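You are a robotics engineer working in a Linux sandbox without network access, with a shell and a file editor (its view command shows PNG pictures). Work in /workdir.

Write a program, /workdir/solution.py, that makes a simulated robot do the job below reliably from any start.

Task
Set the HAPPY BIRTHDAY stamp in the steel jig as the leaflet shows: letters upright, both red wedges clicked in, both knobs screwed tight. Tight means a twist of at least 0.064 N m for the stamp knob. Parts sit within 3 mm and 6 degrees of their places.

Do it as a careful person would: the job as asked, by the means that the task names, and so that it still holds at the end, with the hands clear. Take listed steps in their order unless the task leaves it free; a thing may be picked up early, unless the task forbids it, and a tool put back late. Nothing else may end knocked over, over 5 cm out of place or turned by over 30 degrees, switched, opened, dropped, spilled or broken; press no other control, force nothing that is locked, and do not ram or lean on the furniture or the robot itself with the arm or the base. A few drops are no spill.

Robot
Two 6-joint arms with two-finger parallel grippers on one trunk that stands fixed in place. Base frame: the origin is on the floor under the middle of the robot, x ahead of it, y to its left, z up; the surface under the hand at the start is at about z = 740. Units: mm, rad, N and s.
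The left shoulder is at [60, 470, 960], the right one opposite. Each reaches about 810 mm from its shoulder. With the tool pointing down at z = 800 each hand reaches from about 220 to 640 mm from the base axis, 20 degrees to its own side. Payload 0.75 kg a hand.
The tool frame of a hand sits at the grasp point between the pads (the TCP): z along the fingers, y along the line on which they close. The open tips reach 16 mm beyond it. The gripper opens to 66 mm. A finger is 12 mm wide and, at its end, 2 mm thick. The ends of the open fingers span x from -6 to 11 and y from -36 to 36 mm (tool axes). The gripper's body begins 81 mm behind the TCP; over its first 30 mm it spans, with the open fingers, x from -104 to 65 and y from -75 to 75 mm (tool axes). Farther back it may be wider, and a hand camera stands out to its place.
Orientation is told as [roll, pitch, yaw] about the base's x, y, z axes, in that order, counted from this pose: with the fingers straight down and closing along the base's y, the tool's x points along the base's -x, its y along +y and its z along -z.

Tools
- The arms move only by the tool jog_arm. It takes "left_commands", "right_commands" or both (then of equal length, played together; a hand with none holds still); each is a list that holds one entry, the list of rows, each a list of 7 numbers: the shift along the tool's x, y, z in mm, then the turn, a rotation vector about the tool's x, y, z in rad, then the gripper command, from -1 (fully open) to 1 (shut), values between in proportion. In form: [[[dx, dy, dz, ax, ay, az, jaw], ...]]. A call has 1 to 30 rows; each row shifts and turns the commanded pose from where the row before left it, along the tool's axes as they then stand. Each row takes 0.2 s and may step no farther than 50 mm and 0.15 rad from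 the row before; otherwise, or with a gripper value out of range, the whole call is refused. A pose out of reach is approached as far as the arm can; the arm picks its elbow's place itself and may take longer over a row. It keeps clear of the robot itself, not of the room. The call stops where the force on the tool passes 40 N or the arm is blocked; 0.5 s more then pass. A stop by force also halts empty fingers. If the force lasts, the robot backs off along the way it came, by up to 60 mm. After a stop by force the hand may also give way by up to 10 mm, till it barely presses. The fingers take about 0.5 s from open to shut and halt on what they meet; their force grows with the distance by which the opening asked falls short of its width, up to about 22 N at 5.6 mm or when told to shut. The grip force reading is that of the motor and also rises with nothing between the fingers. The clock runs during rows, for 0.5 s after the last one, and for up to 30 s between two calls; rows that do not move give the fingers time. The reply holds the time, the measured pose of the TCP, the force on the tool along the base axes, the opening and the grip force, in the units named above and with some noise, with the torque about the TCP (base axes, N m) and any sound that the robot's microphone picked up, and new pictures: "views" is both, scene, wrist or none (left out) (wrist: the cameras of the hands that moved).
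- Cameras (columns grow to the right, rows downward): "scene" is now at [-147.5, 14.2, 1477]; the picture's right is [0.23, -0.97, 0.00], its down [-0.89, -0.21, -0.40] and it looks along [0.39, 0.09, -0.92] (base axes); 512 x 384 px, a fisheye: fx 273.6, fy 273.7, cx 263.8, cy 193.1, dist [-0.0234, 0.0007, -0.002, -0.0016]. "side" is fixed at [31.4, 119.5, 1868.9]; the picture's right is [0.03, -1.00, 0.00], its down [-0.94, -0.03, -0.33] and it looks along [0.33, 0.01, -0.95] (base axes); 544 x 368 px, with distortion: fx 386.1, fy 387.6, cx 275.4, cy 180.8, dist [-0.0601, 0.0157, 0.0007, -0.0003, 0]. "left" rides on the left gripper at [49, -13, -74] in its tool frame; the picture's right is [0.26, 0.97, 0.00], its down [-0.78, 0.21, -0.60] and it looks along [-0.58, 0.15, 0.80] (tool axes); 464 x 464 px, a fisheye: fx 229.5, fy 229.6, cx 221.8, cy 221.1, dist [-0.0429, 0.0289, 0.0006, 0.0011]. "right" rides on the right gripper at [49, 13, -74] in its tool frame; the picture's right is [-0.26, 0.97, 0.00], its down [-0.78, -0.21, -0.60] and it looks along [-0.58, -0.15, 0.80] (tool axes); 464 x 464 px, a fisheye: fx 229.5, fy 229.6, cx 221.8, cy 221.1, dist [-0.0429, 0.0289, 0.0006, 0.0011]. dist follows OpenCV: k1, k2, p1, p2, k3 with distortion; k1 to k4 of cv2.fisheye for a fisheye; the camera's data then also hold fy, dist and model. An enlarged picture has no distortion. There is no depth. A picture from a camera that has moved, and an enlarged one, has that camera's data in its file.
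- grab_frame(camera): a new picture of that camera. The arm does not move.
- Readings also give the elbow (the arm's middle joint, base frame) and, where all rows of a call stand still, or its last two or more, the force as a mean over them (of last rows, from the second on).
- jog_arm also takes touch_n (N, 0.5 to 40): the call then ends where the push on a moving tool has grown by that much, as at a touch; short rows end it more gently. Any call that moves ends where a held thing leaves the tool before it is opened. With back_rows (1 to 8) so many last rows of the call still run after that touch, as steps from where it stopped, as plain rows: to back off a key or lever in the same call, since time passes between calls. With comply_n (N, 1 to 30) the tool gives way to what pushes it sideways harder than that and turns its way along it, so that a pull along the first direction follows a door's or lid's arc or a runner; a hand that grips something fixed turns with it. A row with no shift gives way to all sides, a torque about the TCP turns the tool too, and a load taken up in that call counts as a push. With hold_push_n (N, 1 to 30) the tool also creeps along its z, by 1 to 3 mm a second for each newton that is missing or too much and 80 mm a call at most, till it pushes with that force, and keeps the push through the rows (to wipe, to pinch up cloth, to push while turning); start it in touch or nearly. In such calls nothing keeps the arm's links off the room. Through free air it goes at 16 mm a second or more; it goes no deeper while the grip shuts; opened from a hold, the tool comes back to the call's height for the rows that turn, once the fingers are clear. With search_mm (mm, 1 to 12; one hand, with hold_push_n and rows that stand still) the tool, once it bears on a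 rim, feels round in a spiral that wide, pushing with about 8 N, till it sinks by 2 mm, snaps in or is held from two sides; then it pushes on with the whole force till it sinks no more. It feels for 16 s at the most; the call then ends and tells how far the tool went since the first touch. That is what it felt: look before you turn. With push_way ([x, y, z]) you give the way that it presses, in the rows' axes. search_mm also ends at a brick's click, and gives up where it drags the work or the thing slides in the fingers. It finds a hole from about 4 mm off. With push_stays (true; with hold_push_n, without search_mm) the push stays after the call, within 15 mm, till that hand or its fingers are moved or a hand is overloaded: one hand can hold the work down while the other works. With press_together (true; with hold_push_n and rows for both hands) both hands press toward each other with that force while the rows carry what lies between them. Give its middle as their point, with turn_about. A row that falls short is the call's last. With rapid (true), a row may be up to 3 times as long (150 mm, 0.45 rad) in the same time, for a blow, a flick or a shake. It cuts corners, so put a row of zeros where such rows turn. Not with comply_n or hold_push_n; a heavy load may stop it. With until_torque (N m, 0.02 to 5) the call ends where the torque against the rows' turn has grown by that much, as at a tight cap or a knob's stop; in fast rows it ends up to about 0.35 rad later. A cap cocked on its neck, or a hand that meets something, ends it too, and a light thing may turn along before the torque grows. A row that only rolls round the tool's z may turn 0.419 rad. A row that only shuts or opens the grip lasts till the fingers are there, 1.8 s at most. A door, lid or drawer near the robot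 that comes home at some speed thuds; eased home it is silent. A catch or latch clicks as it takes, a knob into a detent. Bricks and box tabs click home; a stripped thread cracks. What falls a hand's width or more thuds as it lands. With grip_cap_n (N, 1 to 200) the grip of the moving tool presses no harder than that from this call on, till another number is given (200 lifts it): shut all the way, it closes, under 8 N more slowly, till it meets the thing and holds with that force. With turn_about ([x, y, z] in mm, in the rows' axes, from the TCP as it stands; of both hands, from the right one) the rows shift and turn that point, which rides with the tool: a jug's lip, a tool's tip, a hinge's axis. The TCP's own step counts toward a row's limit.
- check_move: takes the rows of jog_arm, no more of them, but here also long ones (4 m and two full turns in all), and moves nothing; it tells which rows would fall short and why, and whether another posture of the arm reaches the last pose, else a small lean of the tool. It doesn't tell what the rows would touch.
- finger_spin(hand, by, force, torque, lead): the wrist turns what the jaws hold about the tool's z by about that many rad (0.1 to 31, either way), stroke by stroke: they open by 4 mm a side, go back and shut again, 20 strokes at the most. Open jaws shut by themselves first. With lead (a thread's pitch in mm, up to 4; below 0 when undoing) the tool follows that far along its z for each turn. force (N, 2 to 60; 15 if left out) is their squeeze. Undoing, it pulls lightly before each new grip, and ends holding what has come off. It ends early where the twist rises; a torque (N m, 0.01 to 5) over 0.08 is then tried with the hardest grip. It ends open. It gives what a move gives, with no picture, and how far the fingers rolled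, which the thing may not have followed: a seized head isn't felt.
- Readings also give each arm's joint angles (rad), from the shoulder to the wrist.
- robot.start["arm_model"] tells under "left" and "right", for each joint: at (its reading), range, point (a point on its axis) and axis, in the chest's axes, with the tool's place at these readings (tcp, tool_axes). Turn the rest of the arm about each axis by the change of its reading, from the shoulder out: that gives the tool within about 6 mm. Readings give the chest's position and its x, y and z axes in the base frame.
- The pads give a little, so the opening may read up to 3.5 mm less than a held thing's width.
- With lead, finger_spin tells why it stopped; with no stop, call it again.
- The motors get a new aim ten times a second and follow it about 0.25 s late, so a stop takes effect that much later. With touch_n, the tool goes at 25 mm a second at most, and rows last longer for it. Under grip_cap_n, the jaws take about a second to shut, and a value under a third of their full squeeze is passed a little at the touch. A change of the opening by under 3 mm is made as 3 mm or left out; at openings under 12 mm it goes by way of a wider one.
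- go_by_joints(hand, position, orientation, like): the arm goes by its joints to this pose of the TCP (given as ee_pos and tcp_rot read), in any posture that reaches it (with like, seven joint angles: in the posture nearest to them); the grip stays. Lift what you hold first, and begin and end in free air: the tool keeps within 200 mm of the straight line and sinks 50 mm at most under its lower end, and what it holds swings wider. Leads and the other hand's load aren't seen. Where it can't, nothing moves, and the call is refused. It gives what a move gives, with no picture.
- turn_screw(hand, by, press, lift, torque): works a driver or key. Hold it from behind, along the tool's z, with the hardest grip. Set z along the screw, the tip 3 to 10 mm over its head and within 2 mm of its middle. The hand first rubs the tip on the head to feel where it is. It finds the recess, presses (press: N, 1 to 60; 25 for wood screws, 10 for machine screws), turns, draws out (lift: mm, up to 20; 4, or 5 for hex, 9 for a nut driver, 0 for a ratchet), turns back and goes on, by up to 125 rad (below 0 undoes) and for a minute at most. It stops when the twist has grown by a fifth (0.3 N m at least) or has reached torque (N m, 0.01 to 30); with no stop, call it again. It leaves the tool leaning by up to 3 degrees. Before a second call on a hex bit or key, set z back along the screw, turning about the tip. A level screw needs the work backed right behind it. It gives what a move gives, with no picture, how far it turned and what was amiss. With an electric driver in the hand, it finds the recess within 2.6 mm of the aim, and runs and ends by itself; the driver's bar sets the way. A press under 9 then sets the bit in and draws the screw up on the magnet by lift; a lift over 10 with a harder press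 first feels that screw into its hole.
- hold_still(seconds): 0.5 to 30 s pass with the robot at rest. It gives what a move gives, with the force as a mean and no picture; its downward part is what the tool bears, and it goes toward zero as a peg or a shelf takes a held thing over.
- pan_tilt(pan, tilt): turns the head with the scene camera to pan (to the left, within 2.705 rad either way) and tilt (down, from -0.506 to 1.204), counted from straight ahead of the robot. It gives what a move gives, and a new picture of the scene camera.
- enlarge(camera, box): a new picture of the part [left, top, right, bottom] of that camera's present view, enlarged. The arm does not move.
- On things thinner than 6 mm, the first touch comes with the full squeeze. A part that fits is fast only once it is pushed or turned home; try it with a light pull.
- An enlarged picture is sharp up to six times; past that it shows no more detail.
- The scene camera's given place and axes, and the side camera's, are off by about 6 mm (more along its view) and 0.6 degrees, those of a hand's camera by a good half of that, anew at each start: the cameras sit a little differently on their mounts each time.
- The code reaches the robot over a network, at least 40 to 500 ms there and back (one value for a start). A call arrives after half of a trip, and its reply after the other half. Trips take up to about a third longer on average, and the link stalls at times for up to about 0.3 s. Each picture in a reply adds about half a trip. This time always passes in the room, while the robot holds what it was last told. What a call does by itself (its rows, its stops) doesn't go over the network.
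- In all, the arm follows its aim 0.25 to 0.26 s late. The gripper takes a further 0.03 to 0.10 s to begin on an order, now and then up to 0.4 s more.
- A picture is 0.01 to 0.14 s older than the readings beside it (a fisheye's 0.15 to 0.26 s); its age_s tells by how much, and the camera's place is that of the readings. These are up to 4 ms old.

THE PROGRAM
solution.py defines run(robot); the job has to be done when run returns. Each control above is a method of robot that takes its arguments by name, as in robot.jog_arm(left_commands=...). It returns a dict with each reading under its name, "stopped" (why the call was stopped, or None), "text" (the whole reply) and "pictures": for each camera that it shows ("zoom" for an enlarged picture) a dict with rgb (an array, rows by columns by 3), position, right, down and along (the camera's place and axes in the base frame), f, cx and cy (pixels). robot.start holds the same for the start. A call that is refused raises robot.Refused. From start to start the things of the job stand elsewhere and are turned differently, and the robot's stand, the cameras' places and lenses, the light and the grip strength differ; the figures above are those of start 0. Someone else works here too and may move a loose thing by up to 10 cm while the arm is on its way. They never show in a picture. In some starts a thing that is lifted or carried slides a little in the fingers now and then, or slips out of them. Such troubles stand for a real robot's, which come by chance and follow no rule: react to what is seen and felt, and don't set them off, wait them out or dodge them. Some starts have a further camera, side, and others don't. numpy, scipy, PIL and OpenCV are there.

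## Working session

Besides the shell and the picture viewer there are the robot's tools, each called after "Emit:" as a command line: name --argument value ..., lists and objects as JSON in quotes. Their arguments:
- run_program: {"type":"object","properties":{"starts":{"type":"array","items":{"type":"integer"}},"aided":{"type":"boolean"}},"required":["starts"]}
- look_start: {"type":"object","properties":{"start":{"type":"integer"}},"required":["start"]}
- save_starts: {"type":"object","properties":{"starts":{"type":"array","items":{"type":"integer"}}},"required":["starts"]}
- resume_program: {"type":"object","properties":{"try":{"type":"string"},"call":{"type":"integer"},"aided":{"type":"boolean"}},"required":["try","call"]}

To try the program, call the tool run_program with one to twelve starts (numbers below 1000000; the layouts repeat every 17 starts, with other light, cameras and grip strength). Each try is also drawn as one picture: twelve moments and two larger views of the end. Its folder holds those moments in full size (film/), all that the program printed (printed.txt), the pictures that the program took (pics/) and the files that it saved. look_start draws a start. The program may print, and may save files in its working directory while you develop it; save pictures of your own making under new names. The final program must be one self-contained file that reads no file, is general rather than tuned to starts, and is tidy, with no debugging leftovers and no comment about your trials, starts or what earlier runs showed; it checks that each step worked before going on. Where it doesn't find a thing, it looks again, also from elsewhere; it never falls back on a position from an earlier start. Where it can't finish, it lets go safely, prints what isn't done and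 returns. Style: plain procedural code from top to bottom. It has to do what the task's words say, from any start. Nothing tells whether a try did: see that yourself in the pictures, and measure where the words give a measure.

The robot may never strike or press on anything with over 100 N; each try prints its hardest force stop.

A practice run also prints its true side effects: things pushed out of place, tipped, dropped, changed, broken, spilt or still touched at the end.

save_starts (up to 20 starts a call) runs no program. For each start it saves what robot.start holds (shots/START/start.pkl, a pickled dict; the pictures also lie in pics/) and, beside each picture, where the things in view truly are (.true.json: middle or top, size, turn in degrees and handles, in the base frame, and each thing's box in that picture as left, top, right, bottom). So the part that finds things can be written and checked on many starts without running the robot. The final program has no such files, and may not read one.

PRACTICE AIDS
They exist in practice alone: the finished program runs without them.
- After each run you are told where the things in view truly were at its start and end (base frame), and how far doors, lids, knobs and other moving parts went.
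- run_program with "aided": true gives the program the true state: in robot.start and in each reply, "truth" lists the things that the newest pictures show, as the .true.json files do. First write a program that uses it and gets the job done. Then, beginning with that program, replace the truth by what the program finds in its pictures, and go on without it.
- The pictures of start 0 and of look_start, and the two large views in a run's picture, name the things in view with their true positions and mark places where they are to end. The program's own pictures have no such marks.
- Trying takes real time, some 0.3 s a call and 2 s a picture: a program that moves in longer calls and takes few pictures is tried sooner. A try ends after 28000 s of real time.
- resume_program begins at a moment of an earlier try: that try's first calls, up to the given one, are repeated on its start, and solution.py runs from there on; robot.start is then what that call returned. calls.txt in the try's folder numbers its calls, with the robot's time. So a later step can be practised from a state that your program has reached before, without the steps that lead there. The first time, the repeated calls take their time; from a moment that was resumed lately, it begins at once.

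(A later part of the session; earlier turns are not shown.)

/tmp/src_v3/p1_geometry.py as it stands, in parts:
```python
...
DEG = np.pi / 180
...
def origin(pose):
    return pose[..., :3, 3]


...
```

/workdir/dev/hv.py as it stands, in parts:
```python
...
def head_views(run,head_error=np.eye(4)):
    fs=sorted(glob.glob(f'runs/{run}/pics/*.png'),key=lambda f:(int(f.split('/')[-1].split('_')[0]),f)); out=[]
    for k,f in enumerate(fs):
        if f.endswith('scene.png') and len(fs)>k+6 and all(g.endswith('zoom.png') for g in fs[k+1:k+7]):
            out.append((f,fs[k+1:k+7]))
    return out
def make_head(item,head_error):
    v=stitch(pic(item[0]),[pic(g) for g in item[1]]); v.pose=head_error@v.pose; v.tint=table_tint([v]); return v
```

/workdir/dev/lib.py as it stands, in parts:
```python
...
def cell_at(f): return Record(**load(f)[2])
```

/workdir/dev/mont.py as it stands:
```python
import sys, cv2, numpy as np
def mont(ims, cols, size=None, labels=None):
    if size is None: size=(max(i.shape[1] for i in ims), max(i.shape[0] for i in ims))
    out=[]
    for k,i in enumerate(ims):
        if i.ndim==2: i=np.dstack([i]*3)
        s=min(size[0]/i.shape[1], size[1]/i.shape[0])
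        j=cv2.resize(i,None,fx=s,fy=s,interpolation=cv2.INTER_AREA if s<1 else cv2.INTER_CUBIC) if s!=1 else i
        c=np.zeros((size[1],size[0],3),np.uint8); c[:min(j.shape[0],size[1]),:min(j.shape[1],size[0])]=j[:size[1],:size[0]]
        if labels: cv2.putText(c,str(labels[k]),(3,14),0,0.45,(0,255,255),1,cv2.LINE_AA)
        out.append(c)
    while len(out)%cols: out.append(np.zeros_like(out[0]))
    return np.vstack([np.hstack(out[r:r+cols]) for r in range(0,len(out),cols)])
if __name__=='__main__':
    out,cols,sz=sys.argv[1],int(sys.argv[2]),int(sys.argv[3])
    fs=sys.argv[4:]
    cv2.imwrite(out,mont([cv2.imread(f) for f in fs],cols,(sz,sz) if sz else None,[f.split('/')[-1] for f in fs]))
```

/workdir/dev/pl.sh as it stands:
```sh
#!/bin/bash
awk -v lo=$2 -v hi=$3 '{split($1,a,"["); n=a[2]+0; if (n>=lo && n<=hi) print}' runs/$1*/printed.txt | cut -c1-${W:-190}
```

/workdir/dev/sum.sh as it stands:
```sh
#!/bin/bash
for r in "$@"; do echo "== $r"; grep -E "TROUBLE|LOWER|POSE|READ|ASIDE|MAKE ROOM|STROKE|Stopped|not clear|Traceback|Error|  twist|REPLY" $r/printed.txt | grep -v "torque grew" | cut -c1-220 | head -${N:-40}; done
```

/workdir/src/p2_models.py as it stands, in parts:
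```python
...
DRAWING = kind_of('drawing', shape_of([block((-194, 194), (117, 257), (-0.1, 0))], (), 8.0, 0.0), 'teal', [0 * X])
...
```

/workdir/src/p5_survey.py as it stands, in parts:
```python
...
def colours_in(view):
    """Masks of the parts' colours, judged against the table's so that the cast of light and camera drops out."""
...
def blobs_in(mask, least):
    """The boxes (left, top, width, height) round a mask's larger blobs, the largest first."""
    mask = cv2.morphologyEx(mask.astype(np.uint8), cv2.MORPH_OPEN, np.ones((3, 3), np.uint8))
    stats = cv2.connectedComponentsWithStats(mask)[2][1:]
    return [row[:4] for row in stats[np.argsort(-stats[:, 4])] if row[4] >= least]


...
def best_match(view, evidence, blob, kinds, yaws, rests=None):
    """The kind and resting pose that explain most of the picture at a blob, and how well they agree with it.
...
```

```bash
cd /workdir; sed -i 's/|  twist|REPLY/|REPLY/' dev/sum.sh; N=30 dev/sum.sh runs/026*; dev/pl.sh 026_start109 60 172 | grep -v fit
```

```text
== runs/026_start105
[95 197s]   LOWER 0 [-0.9   1.81  5.23] [0.52 1.   0.3 ]
[97 200s]   LOWER 2 [-0.53  1.58  3.29] [0.58 1.71 0.08]
[99 204s]   LOWER 4 [-0.59  1.48  2.88] [0.3  1.9  0.24]
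[101 208s]   LOWER 6 [0.18 1.47 2.53] [0.69 1.68 0.26]
[563 1081s] TROUBLE the stamp is not as it was seen 
[576 1109s]   POSE stamp share 0.81 [390.85  13.45 759.39] was [389.32  13.32 758.06] axes z [ 0. -0.  1.] cpu 36
[576 1109s]   READ H 0.06 [ 0. -0.  1.]
[746 1452s] REPLY jog_arm {} None ['heard: snap']
[781 1517s] REPLY jog_arm {} None ['heard: snap']
[809 1571s] STROKE left 30 0.0
[977 1986s] STROKE right 30 0.0
== runs/026_start106
[94 196s]   LOWER 0 [-1.05  0.    5.45] [0.38 0.77 0.32]
[96 199s]   LOWER 2 [-0.9   1.22  3.5 ] [0.05 1.68 0.09]
[98 202s]   LOWER 4 [0.13 0.86 0.66] [-0.22  0.41  0.01]
[664 1106s] REPLY jog_arm {} None ['heard: snap']
[700 1170s] REPLY jog_arm {} None ['heard: snap']
[729 1221s] STROKE left 22 4.999999999999918
[971 1713s] STROKE right 30 0.0
== runs/026_start107
[91 204s]   LOWER 0 [ 0.03  1.04 -0.05] [0.78 0.11 0.02]
[766 1450s] REPLY jog_arm {} None ['heard: snap']
[826 1556s] REPLY jog_arm {} None ['heard: snap']
[852 1607s] STROKE left 30 0.0
[1043 2073s] STROKE right 30 0.0
== runs/026_start108
[90 193s]   LOWER 0 [-1.66  1.33  6.11] [0.41 0.45 0.49]
[92 196s]   LOWER 2 [-4.84  0.29  5.21] [0.32 1.77 0.19]
[94 200s]   LOWER 4 [0.76 0.77 1.39] [-0.39  0.97 -0.04]
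[760 1392s] REPLY jog_arm {} None ['heard: snap']
[794 1459s] REPLY jog_arm {} None ['heard: snap']
[824 1515s] STROKE left 30 0.0
[1005 1937s] STROKE right 30 0.0
== runs/026_start109
[70 166s]   MAKE ROOM wedge None
[70 166s] TROUBLE the wedge cannot be reached 
[77 166s]   MAKE ROOM frame None
[96 223s]   MAKE ROOM frame None
[114 256s]   MAKE ROOM frame None
[133 294s]   MAKE ROOM frame None
[133 294s] TROUBLE the frame cannot be reached 
[145 321s]   POSE frame share 0.82 [ 614.27 -313.36  754.98] was [ 614.58 -313.42  753.93] axes z [ 0.   -0.01  1.  ] cpu 18
[145 321s]   MAKE ROOM frame None
[145 321s] TROUBLE the frame cannot be reached 
[158 372s]   POSE frame share 0.89 [ 614.04 -313.42  754.19] was [ 614.58 -313.42  753.93] axes z [ 0. -0.  1.] cpu 20
[164 417s]   POSE stamp share 0.94 [649.69 -85.98 758.22] was [653.17 -85.74 757.97] axes z [ 0. -0.  1.] cpu 33
[164 417s]   READ A 0.41 [ 0. -0.  1.]
[164 417s]   MAKE ROOM frame None
[164 417s] TROUBLE the frame cannot be reached 
[176 472s]   POSE frame share 0.87 [ 614.45 -314.04  754.35] was [ 614.58 -313.42  753.93] axes z [0. 0. 1.] cpu 19
[176 472s]   MAKE ROOM frame None
[176 472s] TROUBLE the frame cannot be reached 
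[188 516s]   POSE frame share 0.81 [ 614.67 -313.96  755.19] was [ 614.58 -313.42  753.93] axes z [0. 0. 1.] cpu 20
[188 516s]   MAKE ROOM frame None
[188 516s] TROUBLE the frame cannot be reached 
[200 563s]   POSE frame share 0.83 [ 613.95 -313.14  754.86] was [ 614.58 -313.42  753.93] axes z [ 0.   -0.01  1.  ] cpu 20
[200 563s]   MAKE ROOM frame None
[200 563s] TROUBLE the frame cannot be reached 
[212 606s]   POSE frame share 0.84 [ 614.48 -314.    754.43] was [ 614.58 -313.42  753.93] axes z [ 0.   -0.01  1.  ] cpu 20
[212 606s]   MAKE ROOM frame None
[212 606s] TROUBLE the frame cannot be reached 
[225 657s]   POSE frame share 0.96 [ 614.3  -313.37  754.61] was [ 614.58 -313.42  753.93] axes z [0. 0. 1.] cpu 17
[225 657s]   MAKE ROOM frame None
[225 657s] TROUBLE the frame cannot be reached 
== runs/026_start110
[89 215s]   LOWER 0 [ 1.3   0.02 -0.33] [-0.29  0.34 -0.04]
[584 1208s] TROUBLE the stamp does not sit in its place 
[596 1230s]   POSE stamp share 0.64 [ 433.03 -162.88  767.6 ] was [ 433.98 -161.43  766.02] axes z [ 0.18 -0.04  0.98] cpu 34
[596 1230s]   READ D 0.11 [ 0.18 -0.04  0.98]
[775 1623s] REPLY jog_arm {} None ['heard: snap']
[830 1739s] REPLY jog_arm {} None ['heard: snap']
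[857 1795s] STROKE right 30 0.0
[1038 2288s] STROKE right 30 0.0
== runs/026_start111
[69 147s]   MAKE ROOM wedge None
[131 273s]   LOWER 0 [-0.98  1.73  5.66] [0.92 0.02 0.13]
[133 277s]   LOWER 2 [-0.03  0.5   1.68] [0.37 0.34 0.06]
[844 1563s] REPLY jog_arm {} None ['heard: snap']
[850 1580s] TROUBLE the wedge lies the other way round 
[867 1608s] TROUBLE the right hand does not get where it is sent 
[950 1754s] REPLY jog_arm {} None ['heard: snap']
[981 1802s] STROKE left 21 4.999999999999918
[1276 2393s] STROKE right 30 0.0
== runs/026_start112
[90 202s]   LOWER 0 [0.1  0.25 4.25] [ 0.61 -0.05  0.29]
[92 206s]   LOWER 2 [0.19 0.23 0.57] [ 0.09 -0.04  0.12]
[795 1449s] REPLY jog_arm {} None ['heard: snap']
[828 1512s] REPLY jog_arm {} None ['heard: snap']
[879 1600s] STROKE left 30 0.0
[1081 2068s] STROKE right 30 0.0
[62 156s] adjust 4 53 (array([-0.37,  0.11, -0.14,  1.09, -0.11, -2.03]), array([-1.54,  0.08,  5.95]), array([-0.24,  0.36, -0.24])) (array([ 0.28, -0.06,  0.04, -0.89,  0.01,  2.67]), arra
[63 166s] STEP 2 fetch_hemmed_in
[70 166s] survey {'leaflet': 0, 'jig': 1, 'frame': 1, 'wedge': 3, 'knob': 2} **AABDEHHIKLPPRTYY []
[70 166s] PLAN wedge None [907. -70.] None
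[70 166s]   MAKE ROOM wedge None
[70 166s] TROUBLE the wedge cannot be reached 
[77 166s] survey {'leaflet': 0, 'jig': 0, 'frame': 1, 'wedge': 3, 'knob': 2} **AABDEHHIKLPPRTYY []
[77 166s] STEP 3 set_frame
[77 166s] PLAN frame None [ 615. -313.] None
[77 166s]   MAKE ROOM frame None
[77 166s] PLAN stamp * [ 512. -383.] ('right', 'tilt 0', np.float64(20.0), 4.5, True, array([287., -75.]), 2.3)
[96 223s] PLAN frame None [ 615. -313.] None
[96 223s]   MAKE ROOM frame None
[96 223s] PLAN stamp B [ 469. -339.] ('right', 'tilt 0', np.float64(16.0), 4.5, True, array([ 326., -152.]), 2.3)
[114 256s] PLAN frame None [ 615. -313.] None
[114 256s]   MAKE ROOM frame None
[114 256s] PLAN stamp K [ 471. -283.] ('right', 'tilt 5', np.float64(20.0), 4.5, True, array([ 430., -118.]), 2.4)
[133 294s] PLAN frame None [ 615. -313.] None
[133 294s]   MAKE ROOM frame None
[133 294s] TROUBLE the frame cannot be reached 
[141 299s] survey {'leaflet': 0, 'jig': 0, 'frame': 1, 'wedge': 3, 'knob': 2} **AABDEHHIKLPPRTYY []
[145 321s]   POSE frame share 0.82 [ 614.27 -313.36  754.98] was [ 614.58 -313.42  753.93] axes z [ 0.   -0.01  1.  ] cpu 18
[145 321s] PLAN frame None [ 614. -313.] None
[145 321s]   MAKE ROOM frame None
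[145 321s] TROUBLE the frame cannot be reached 
[153 344s] survey {'leaflet': 0, 'jig': 0, 'frame': 1, 'wedge': 3, 'knob': 2} **?ABDEHHIKLPPRTYY [('stamp', None, array([653., -86., 758.]))]
[158 372s]   POSE frame share 0.89 [ 614.04 -313.42  754.19] was [ 614.58 -313.42  753.93] axes z [ 0. -0.  1.] cpu 20
[164 417s]   POSE stamp share 0.94 [649.69 -85.98 758.22] was [653.17 -85.74 757.97] axes z [ 0. -0.  1.] cpu 33
[164 417s]   READ A 0.41 [ 0. -0.  1.]
[164 417s] PLAN frame None [ 614. -313.] None
[164 417s]   MAKE ROOM frame None
[164 417s] TROUBLE the frame cannot be reached 
[172 454s] survey {'leaflet': 0, 'jig': 0, 'frame': 1, 'wedge': 3, 'knob': 2} **AABDEHHIKLPPRTYY []
```

```bash
cd /workdir && ls runs/026_start109/*survey* | head -3; python3 -c "
import cv2,glob
f=sorted(glob.glob('runs/026_start109/*survey*'))
cv2.imwrite('/tmp/m.png',cv2.vconcat([cv2.imread(f[1])[100:750],cv2.imread(f[2])[100:750]]))"
```

```text
runs/026_start109/v0010_001_survey.jpg
runs/026_start109/v0070_002_survey.jpg
runs/026_start109/v0077_003_survey.jpg
```

View /tmp/m.png

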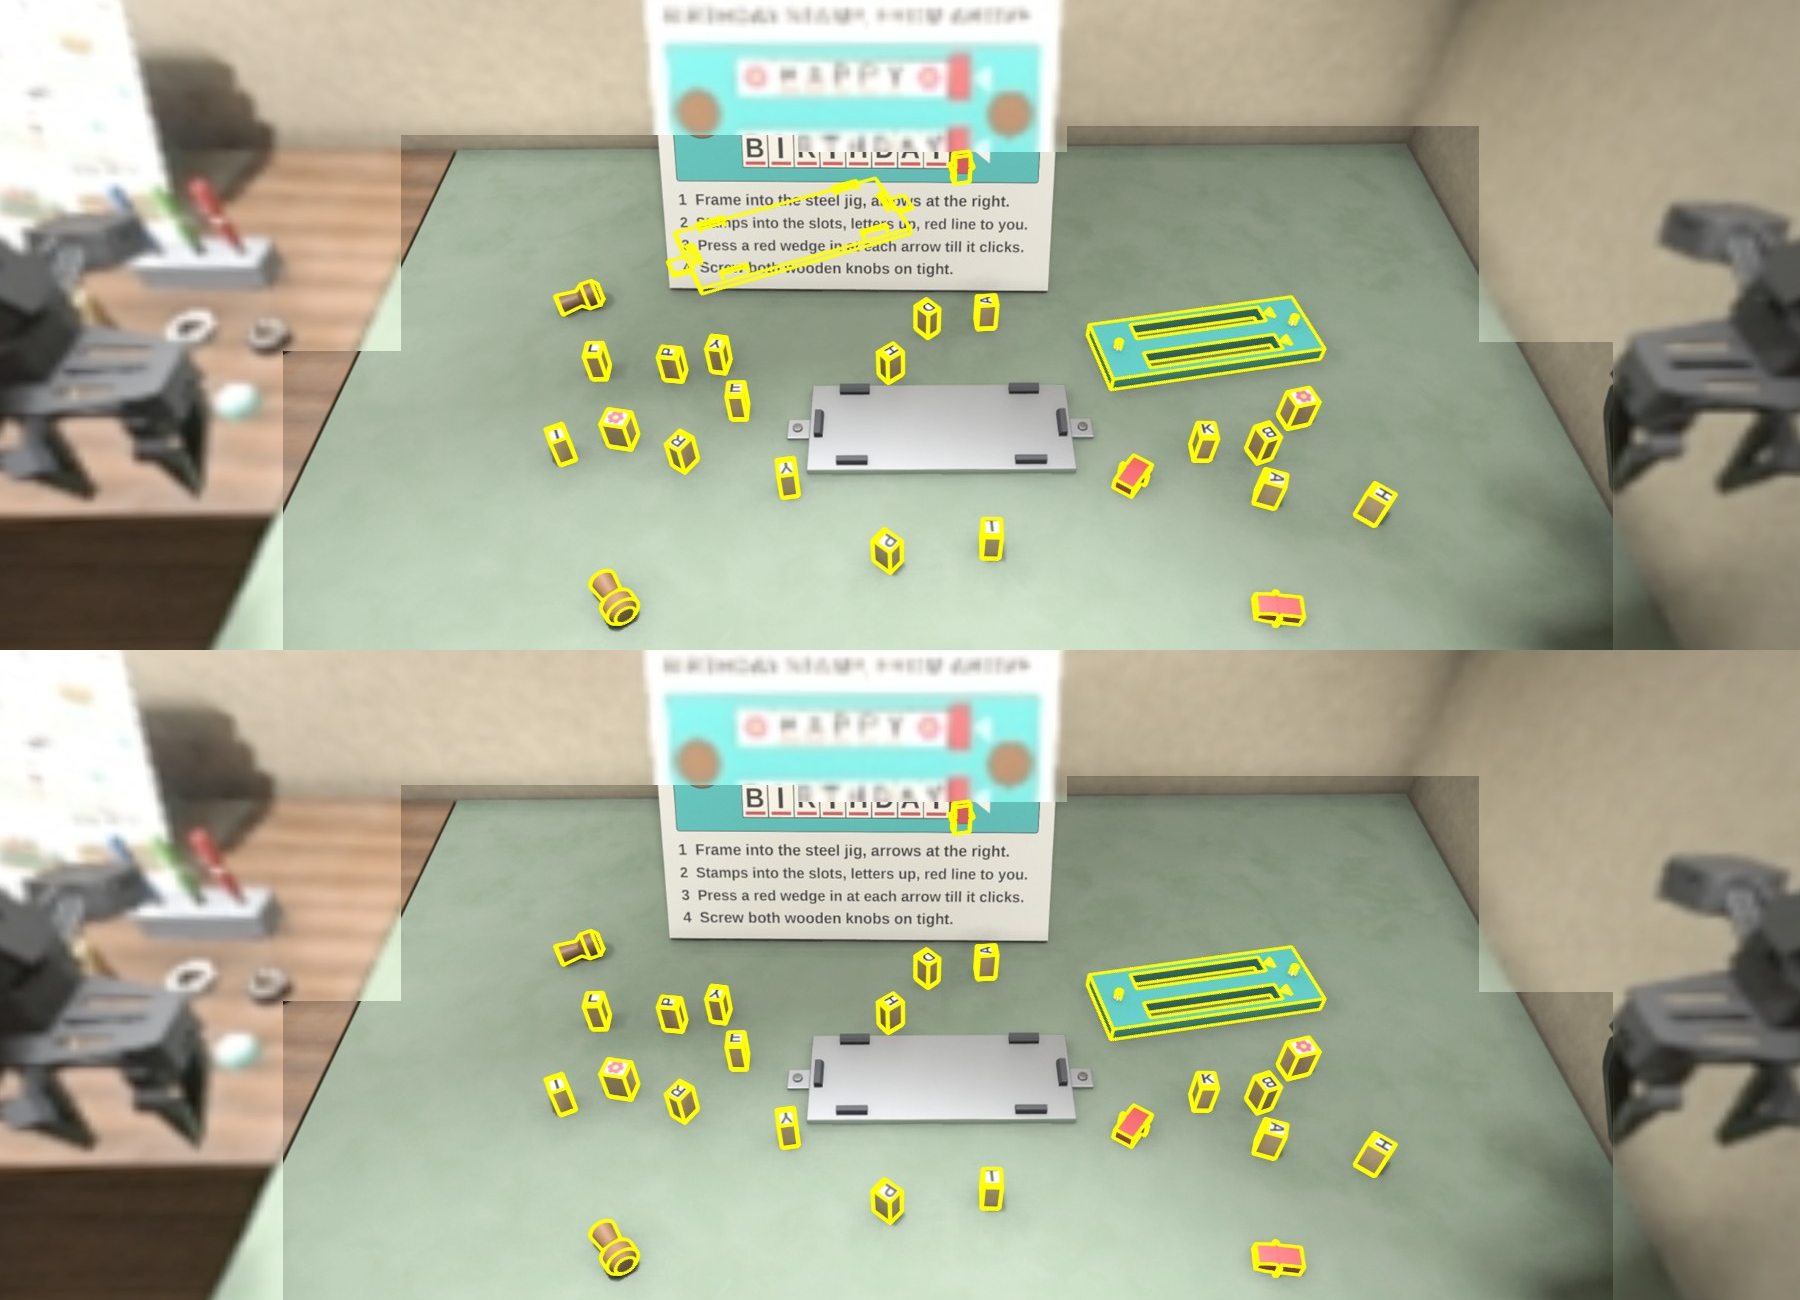

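```bash
cd /workdir && cat dev/hv.py; ls runs; ls runs/026_start109/pics | head -30
```

```text
import json
from PIL import Image
def pic(f):
    j=json.load(open(f[:-4]+'.json')); j['rgb']=np.array(Image.open(f).convert('RGB')); return view_of(j)
def head_views(run,head_error=np.eye(4)):
    fs=sorted(glob.glob(f'runs/{run}/pics/*.png'),key=lambda f:(int(f.split('/')[-1].split('_')[0]),f)); out=[]
    for k,f in enumerate(fs):
        if f.endswith('scene.png') and len(fs)>k+6 and all(g.endswith('zoom.png') for g in fs[k+1:k+7]):
            out.append((f,fs[k+1:k+7]))
    return out
def make_head(item,head_error):
    v=stitch(pic(item[0]),[pic(g) for g in item[1]]); v.pose=head_error@v.pose; v.tint=table_tint([v]); return v
002_start6
003_start0
004_start0
005_start0
006_start0
007_start0
007_start13
007_start3
008_start17
008_start18
008_start19
008_start20
008_start21
008_start22
008_start23
008_start24
008_start25
009_start26
009_start27
009_start28
009_start29
009_start30
009_start31
009_start32
009_start33
023_start101
023_start102
023_start103
023_start104
025_start101
025_start102
025_start103
025_start104
026_start105
026_start106
026_start107
026_start108
026_start109
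026_start110
026_start111
026_start112
000_left.json
000_left.png
000_right.json
000_right.png
000_scene.json
000_scene.png
000_side.json
000_side.png
001_scene.json
001_scene.png
005_scene.json
005_scene.png
006_zoom.json
006_zoom.png
007_zoom.json
007_zoom.png
008_zoom.json
008_zoom.png
009_zoom.json
009_zoom.png
010_zoom.json
010_zoom.png
011_zoom.json
011_zoom.png
014_left.json
014_left.png
016_left.json
016_left.png
019_left.json
019_left.png
```

```bash
cd /workdir && cat > dev/t_leaf.py <<'E'
exec(open('/workdir/dev/lib.py').read()); exec(open('/workdir/dev/hv.py').read())
ims=[]
for run in sorted(glob.glob('runs/02[5-9]*')):
    name=run.split('/')[1]
    hv=head_views(name); cell=cell_at(sorted(glob.glob(run+'/ck*_02.bin'))[0])
    out=[]
    for k,item in enumerate(hv[:2]):
        v=make_head(item, cell.head_error if k else np.eye(4)); colours=colours_in(v)
        teal = ndimage.minimum_filter(ndimage.binary_fill_holes(ndimage.maximum_filter(colours['teal'], 15)), 15)
        evidence = [np.where(teal, 1, -1).astype(np.float32)]
        for blob in blobs_in(teal, 20000):
            _, pose, score = best_match(v, evidence, blob, [DRAWING], np.arange(-120, -59, 3) * DEG)
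            out.append((k,round(score,2),origin(pose).round() if pose is not None else None))
    print(name,out)
    im=v.rgb[:500,500:1400,::-1].copy(); im2=im.copy(); im2[colours['teal'][:500,500:1400]]=(255,0,0); im2[(teal&~colours['teal'])[:500,500:1400]]=(255,128,128)
    ims.append(cv2.resize(im2,None,fx=.5,fy=.5))
cv2.imwrite('/tmp/m.png',np.vstack([np.hstack(ims[k:k+4]) for k in range(0,12,4)]))
E
python3 dev/t_leaf.py
```

```text
025_start101 [(0, np.float32(0.98), array([757., -34., 740.])), (1, np.float32(0.95), array([741., -25., 740.]))]
025_start102 [(0, np.float32(0.95), array([668., -63., 740.])), (1, np.float32(0.96), array([661., -68., 740.]))]
025_start103 [(0, np.float32(0.98), array([705., -11., 740.])), (1, np.float32(0.96), array([693.,   2., 740.]))]
025_start104 [(0, np.float32(0.98), array([691.,   4., 740.])), (0, 0.0, None), (1, np.float32(0.98), array([682., -10., 740.])), (1, 0.0, None)]
026_start105 [(0, np.float32(0.93), array([702., -68., 740.])), (1, np.float32(0.96), array([713., -64., 740.]))]
026_start106 [(0, np.float32(0.99), array([708., -61., 740.])), (1, np.float32(0.96), array([696., -65., 740.]))]
026_start107 [(0, np.float32(0.98), array([ 686., -181.,  740.])), (1, np.float32(0.96), array([ 674., -169.,  740.]))]
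026_start108 [(0, np.float32(0.98), array([690.,  -4., 740.])), (1, np.float32(0.96), array([669., -11., 740.]))]
026_start109 [(0, np.float32(0.6), array([706.,  48., 740.])), (1, np.float32(0.6), array([706.,  52., 740.]))]
026_start110 [(0, np.float32(0.97), array([708., -86., 740.])), (1, np.float32(0.96), array([683., -80., 740.]))]
026_start111 [(0, np.float32(0.99), array([758.,  -0., 740.])), (1, np.float32(0.96), array([738., -10., 740.]))]
026_start112 [(0, np.float32(0.99), array([684., -33., 740.])), (1, np.float32(0.98), array([664., -31., 740.]))]
```

View /tmp/m.png

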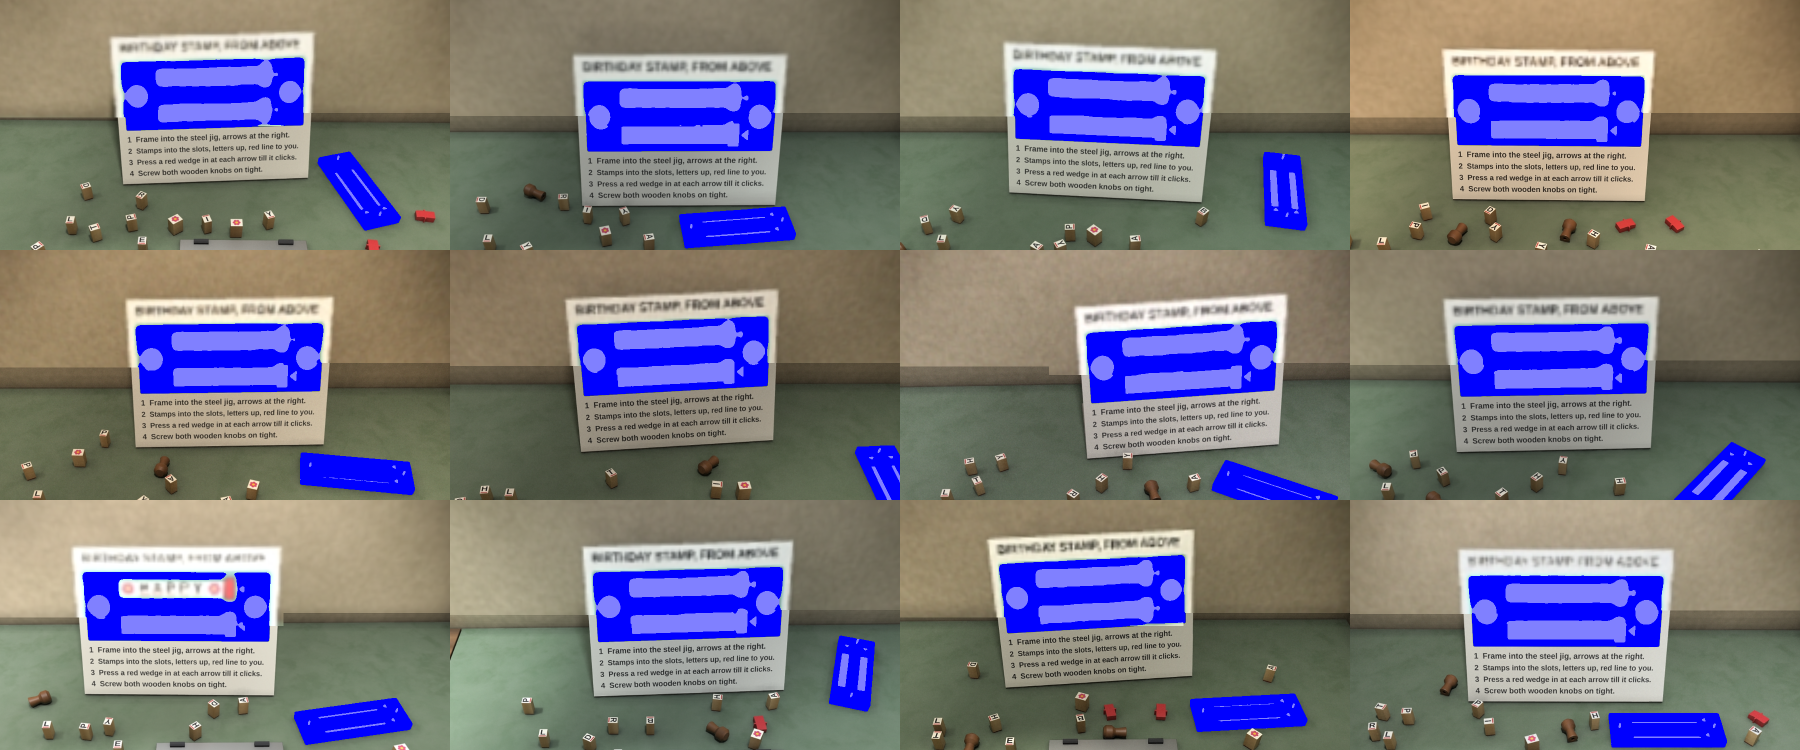

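```bash
cd /workdir; wc -l src/*.py; cat src/p5_survey.py
```

```text
  149 src/p1_geometry.py
  147 src/p2_models.py
  106 src/p3_fit.py
   86 src/p4_letters.py
  192 src/p5_survey.py
  140 src/p6_arms.py
  108 src/p7_clearance.py
  178 src/p8_calibration.py
  140 src/p9_plan.py
  256 src/pa_skills.py
  147 src/pb_search.py
  274 src/pc_steps.py
   59 src/pz_main.py
 1982 total


# ---------------------------------------------------------------- the survey by the head camera

RESTING = (2, 2, 0.3, 0.1, 0.1, 5)


def thing_of(kind, pose):
    return Record(kind=kind, pose=pose, sign=None, lead=0.0, set=False, doubtful=False, examined=False)


def middle_of(thing):
    return carry(thing.pose, thing.kind.shape.middle)


def upright(thing):
    return thing.pose[2, 2] > 0.95


def stitch(whole, tiles):
    """One view without distortion from pictures that one camera took from one place."""
    view = Record(pose=whole.pose, focal=np.array([1000.0, 1000.0]), centre=np.array([900.0, 520.0]), fisheye=None)
    points = origin(view.pose) + 1000 * rays(view, np.stack(np.meshgrid(np.arange(1800), np.arange(900)), -1))
    view.rgb = sample(whole.rgb, project(whole, points))
    depth = np.zeros(points.shape[:2])
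    for tile in tiles:
        pixels = project(tile, points)
        inside = np.minimum(pixels, np.array(tile.rgb.shape[1::-1]) - 1 - pixels).min(-1)
        view.rgb[inside > depth] = sample(tile.rgb, pixels)[inside > depth]
        depth = np.maximum(depth, inside)
    return view


def level_grid(xs, ys, height):
    x, y = np.meshgrid(xs, ys, indexing='ij')
    return np.stack([x, y, np.full(x.shape, height)], -1)


def tints_of(rgb):
    """Red and blue against green, whatever the brightness."""
    level = np.log(rgb + 8.0)
    return level[..., ::2] - level[..., 1:2]


def table_tint(views):
    tints = []
    for view in views:
        pixels = project(view, level_grid(range(300, 640, 10), range(-400, 400, 10), TABLE))
        tints.append(tints_of(sample(view.rgb, pixels))[in_picture(view, pixels, 60)])
    return np.median(np.vstack(tints), 0)


def colours_in(view):
    """Masks of the parts' colours, judged against the table's so that the cast of light and camera drops out."""
    smooth = cv2.GaussianBlur(view.rgb.astype(np.float32), (0, 0), 1)
    red, blue = np.moveaxis(tints_of(smooth) - view.tint, -1, 0)
    hue = np.arctan2(blue - 0.15, red - 0.11) / DEG
    warm = (red > 0.13) & (np.hypot(blue - 0.15, red - 0.11) > 0.15)
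    bare, glare = np.hypot(red, blue) < 0.09, smooth[..., 1] > 245
    return {'table': bare, 'teal': red < -0.13, 'red': warm & (hue > -18), 'wood': warm & (hue < -18),
            'brown': warm & (hue < -18) & (hue > -53), 'tan': warm & (hue < -53),
            'grey': ~bare & ~warm & ~glare & (red > 0), 'glare': glare}


def blobs_in(mask, least):
    """The boxes (left, top, width, height) round a mask's larger blobs, the largest first."""
    mask = cv2.morphologyEx(mask.astype(np.uint8), cv2.MORPH_OPEN, np.ones((3, 3), np.uint8))
    stats = cv2.connectedComponentsWithStats(mask)[2][1:]
    return [row[:4] for row in stats[np.argsort(-stats[:, 4])] if row[4] >= least]


def table_bounds(view):
    """The near right and the far left corner of the table top that the view shows."""
    grid = level_grid(np.arange(150, 1100, 4.0), np.arange(-850, 750, 4.0), TABLE)
    bare = sample(colours_in(view)['table'].astype(np.uint8), project(view, grid))
    rows, columns = (np.flatnonzero(bare.mean(axis) > 0.2) for axis in (1, 0))
    return grid[rows[0], columns[0], :2], grid[rows[-1], columns[-1], :2]


def silhouette(view, solids, pose, corner=(0, 0), size=None):
    mask = np.zeros(size or view.rgb.shape[:2], np.uint8)
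    for solid in solids:
        pixels = np.rint(16 * (project(view, carry(pose, solid)) - corner)).astype(np.int32)
        cv2.fillConvexPoly(mask, cv2.convexHull(pixels), 1, shift=4)
    return mask


def best_match(view, evidence, blob, kinds, yaws, rests=None):
    """The kind and resting pose that explain most of the picture at a blob, and how well they agree with it.

    Evidence has one layer for the part's colour and one for a stamp's top: 1 for, -1 against, 0 where unknown.
    """
    centre = blob[:2] + blob[2:] / 2
    best, most = (None, None, 0.0), 0.0
    for kind in kinds:
        for rest in kind.rests[:rests]:
            height = TABLE + carry(rest, kind.shape.middle)[2]
            spot = on_level(view, centre, height)
            half = int(kind.radius * view.focal[0] / ((spot - origin(view.pose)) @ view.pose[:3, 2])) + 8
            span = np.maximum(blob[2:] // 2, 10)
            areas = [cv2.getRectSubPix(layer, tuple(2 * (span + half) + 1), tuple(centre)) for layer in evidence]
            for pose in rigid(spot - (height - TABLE) * Z, np.multiply.outer(yaws, Z)) @ rest:
                window = centre - half, (2 * half + 1, 2 * half + 1)
                body = silhouette(view, kind.shape.solids, pose, *window).astype(np.float32)
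                shows_top = kind.name == 'stamp' and carry(inv(pose), origin(view.pose))[2] > STAMP_HEIGHT
                top = silhouette(view, [kind.shape.solids[0][1::2]] * int(shows_top), pose, *window).astype(np.float32)
                scores = sum(cv2.matchTemplate(area, pattern, cv2.TM_CCORR)
                             for area, pattern in zip(areas, (body - top, top)) if pattern.any())
                _, score, _, at = cv2.minMaxLoc(scores)
                if score > most:
                    shift = on_level(view, centre + at - span, height) - spot
                    best, most = (kind, rigid(shift) @ pose, score / body.sum()), score
    return best


def find_all(view, colours, free, kinds, least, step, most=99, legible=False):
    """The things of these kinds in the free part of a view, which is left smaller by them.

    With legible, only stamps that stand and can be read are taken.
    """
    found, tried = [], set()
    seeds = colours[kinds[0].colour]
    own = colours['wood'] if kinds[0].colour in ('tan', 'brown') else seeds
    votes = [np.where(own, 1, np.where(colours['glare'] | colours['teal'], 0, -1)), np.where(own | colours['table'], -1, 1)]
    while len(found) < most:
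        blobs = [blob for blob in blobs_in(seeds & free, least) if tuple(blob) not in tried]
        if not blobs:
            break
        tried.add(tuple(blobs[0]))
        evidence = [np.where(free, layer, -0.2).astype(np.float32) for layer in votes]
        kind, pose, score = best_match(view, evidence, blobs[0], kinds, np.arange(0, 360, step) * DEG, legible or None)
        thing = thing_of(kind, pose)
        if score > 0.35 and (kind.name == 'stamp' and identify(view, thing, 5, 10) or not legible):
            turns = range(0, 180, 30) if thing.sign == FLOWER else (0,)
            fits = [fit([view], thing.kind.shape, thing.pose @ about(Z, turn * DEG), RESTING) for turn in turns]
            thing.pose = max(fits, key=lambda result: result[1])[0]
            claim(view, free, thing)
            found.append(thing)
    return found


def claim(view, free, thing):
    free &= cv2.dilate(silhouette(view, thing.kind.shape.solids, thing.pose), np.ones((3, 3), np.uint8)) == 0


def identify(view, stamp, reach, step):
    """Read a stamp's top if the view shows it, and keep the reading if it is the clearest so far."""
    if unit(carry(inv(stamp.pose), origin(view.pose)) - STAMP_HEIGHT * Z)[2] < 0.25:
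        return False
    sign, pose, match, lead = read_top(view, stamp.pose, reach, step)
    if match > 0.72 and lead * match > stamp.lead:
        stamp.sign, stamp.lead, stamp.pose = sign, lead * match, pose
        stamp.kind = FLOWER_STAMP if sign == FLOWER else LETTER_STAMP
    return match > 0.72


def find_leaflet(view, colours):
    """The leaflet, by the teal drawing on it."""
    teal = ndimage.minimum_filter(ndimage.binary_fill_holes(ndimage.maximum_filter(colours['teal'], 15)), 15)
    evidence = [np.where(teal, 1, -1).astype(np.float32)]
    for blob in blobs_in(teal, 20000):
        _, pose, score = best_match(view, evidence, blob, [DRAWING], np.arange(-120, -59, 3) * DEG)
        if score > 0.7:
            return thing_of(LEAFLET, fit([view], DRAWING.shape, pose, (6, 6, 1, 0.2, 0.2, 2))[0])
    return None


def survey(view, bounds, known):
    """All things that a view shows on the table, apart from those that are known."""
    colours, (low, high) = colours_in(view), bounds
    free = silhouette(view, [block(*zip(low + 3, high - 3), (TABLE,))], np.eye(4)) > 0
    kinds = [thing.kind for thing in known]
    things = [] if LEAFLET in kinds else list(filter(None, [find_leaflet(view, colours)]))
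    for thing in known + things:
        if thing.kind not in (JIG, FRAME):
            claim(view, free, thing)
    if FRAME not in kinds:
        for frame in find_all(view, colours, free, [FRAME], 2000, 6, 1):
            arrows = carry(frame.pose, level_grid((-81, -80, -79, 79, 80, 81), (-22, -20, 20, 22), FRAME_HEIGHT))
            shine = sample(view.rgb, project(view, arrows))[..., 0]
            if shine[:3].mean() > shine[3:].mean():
                frame.pose = frame.pose @ about(Z, np.pi)
            things.append(frame)
    things += find_all(view, colours, free, [WEDGE], 150, 12)
    things += find_all(view, colours, free, [KNOB], 150, 12)
    for legible in (True, False):
        things += find_all(view, colours, free, STAMPS, 80, 20, legible=legible)
    if JIG not in kinds:
        for jig in find_all(view, colours, free, [JIG], 8000, 6, 1):
            jig.pose = jig.pose @ JIG.twins[int(jig.pose[1, 0] > 0)]
            things.append(jig)
    return things
```

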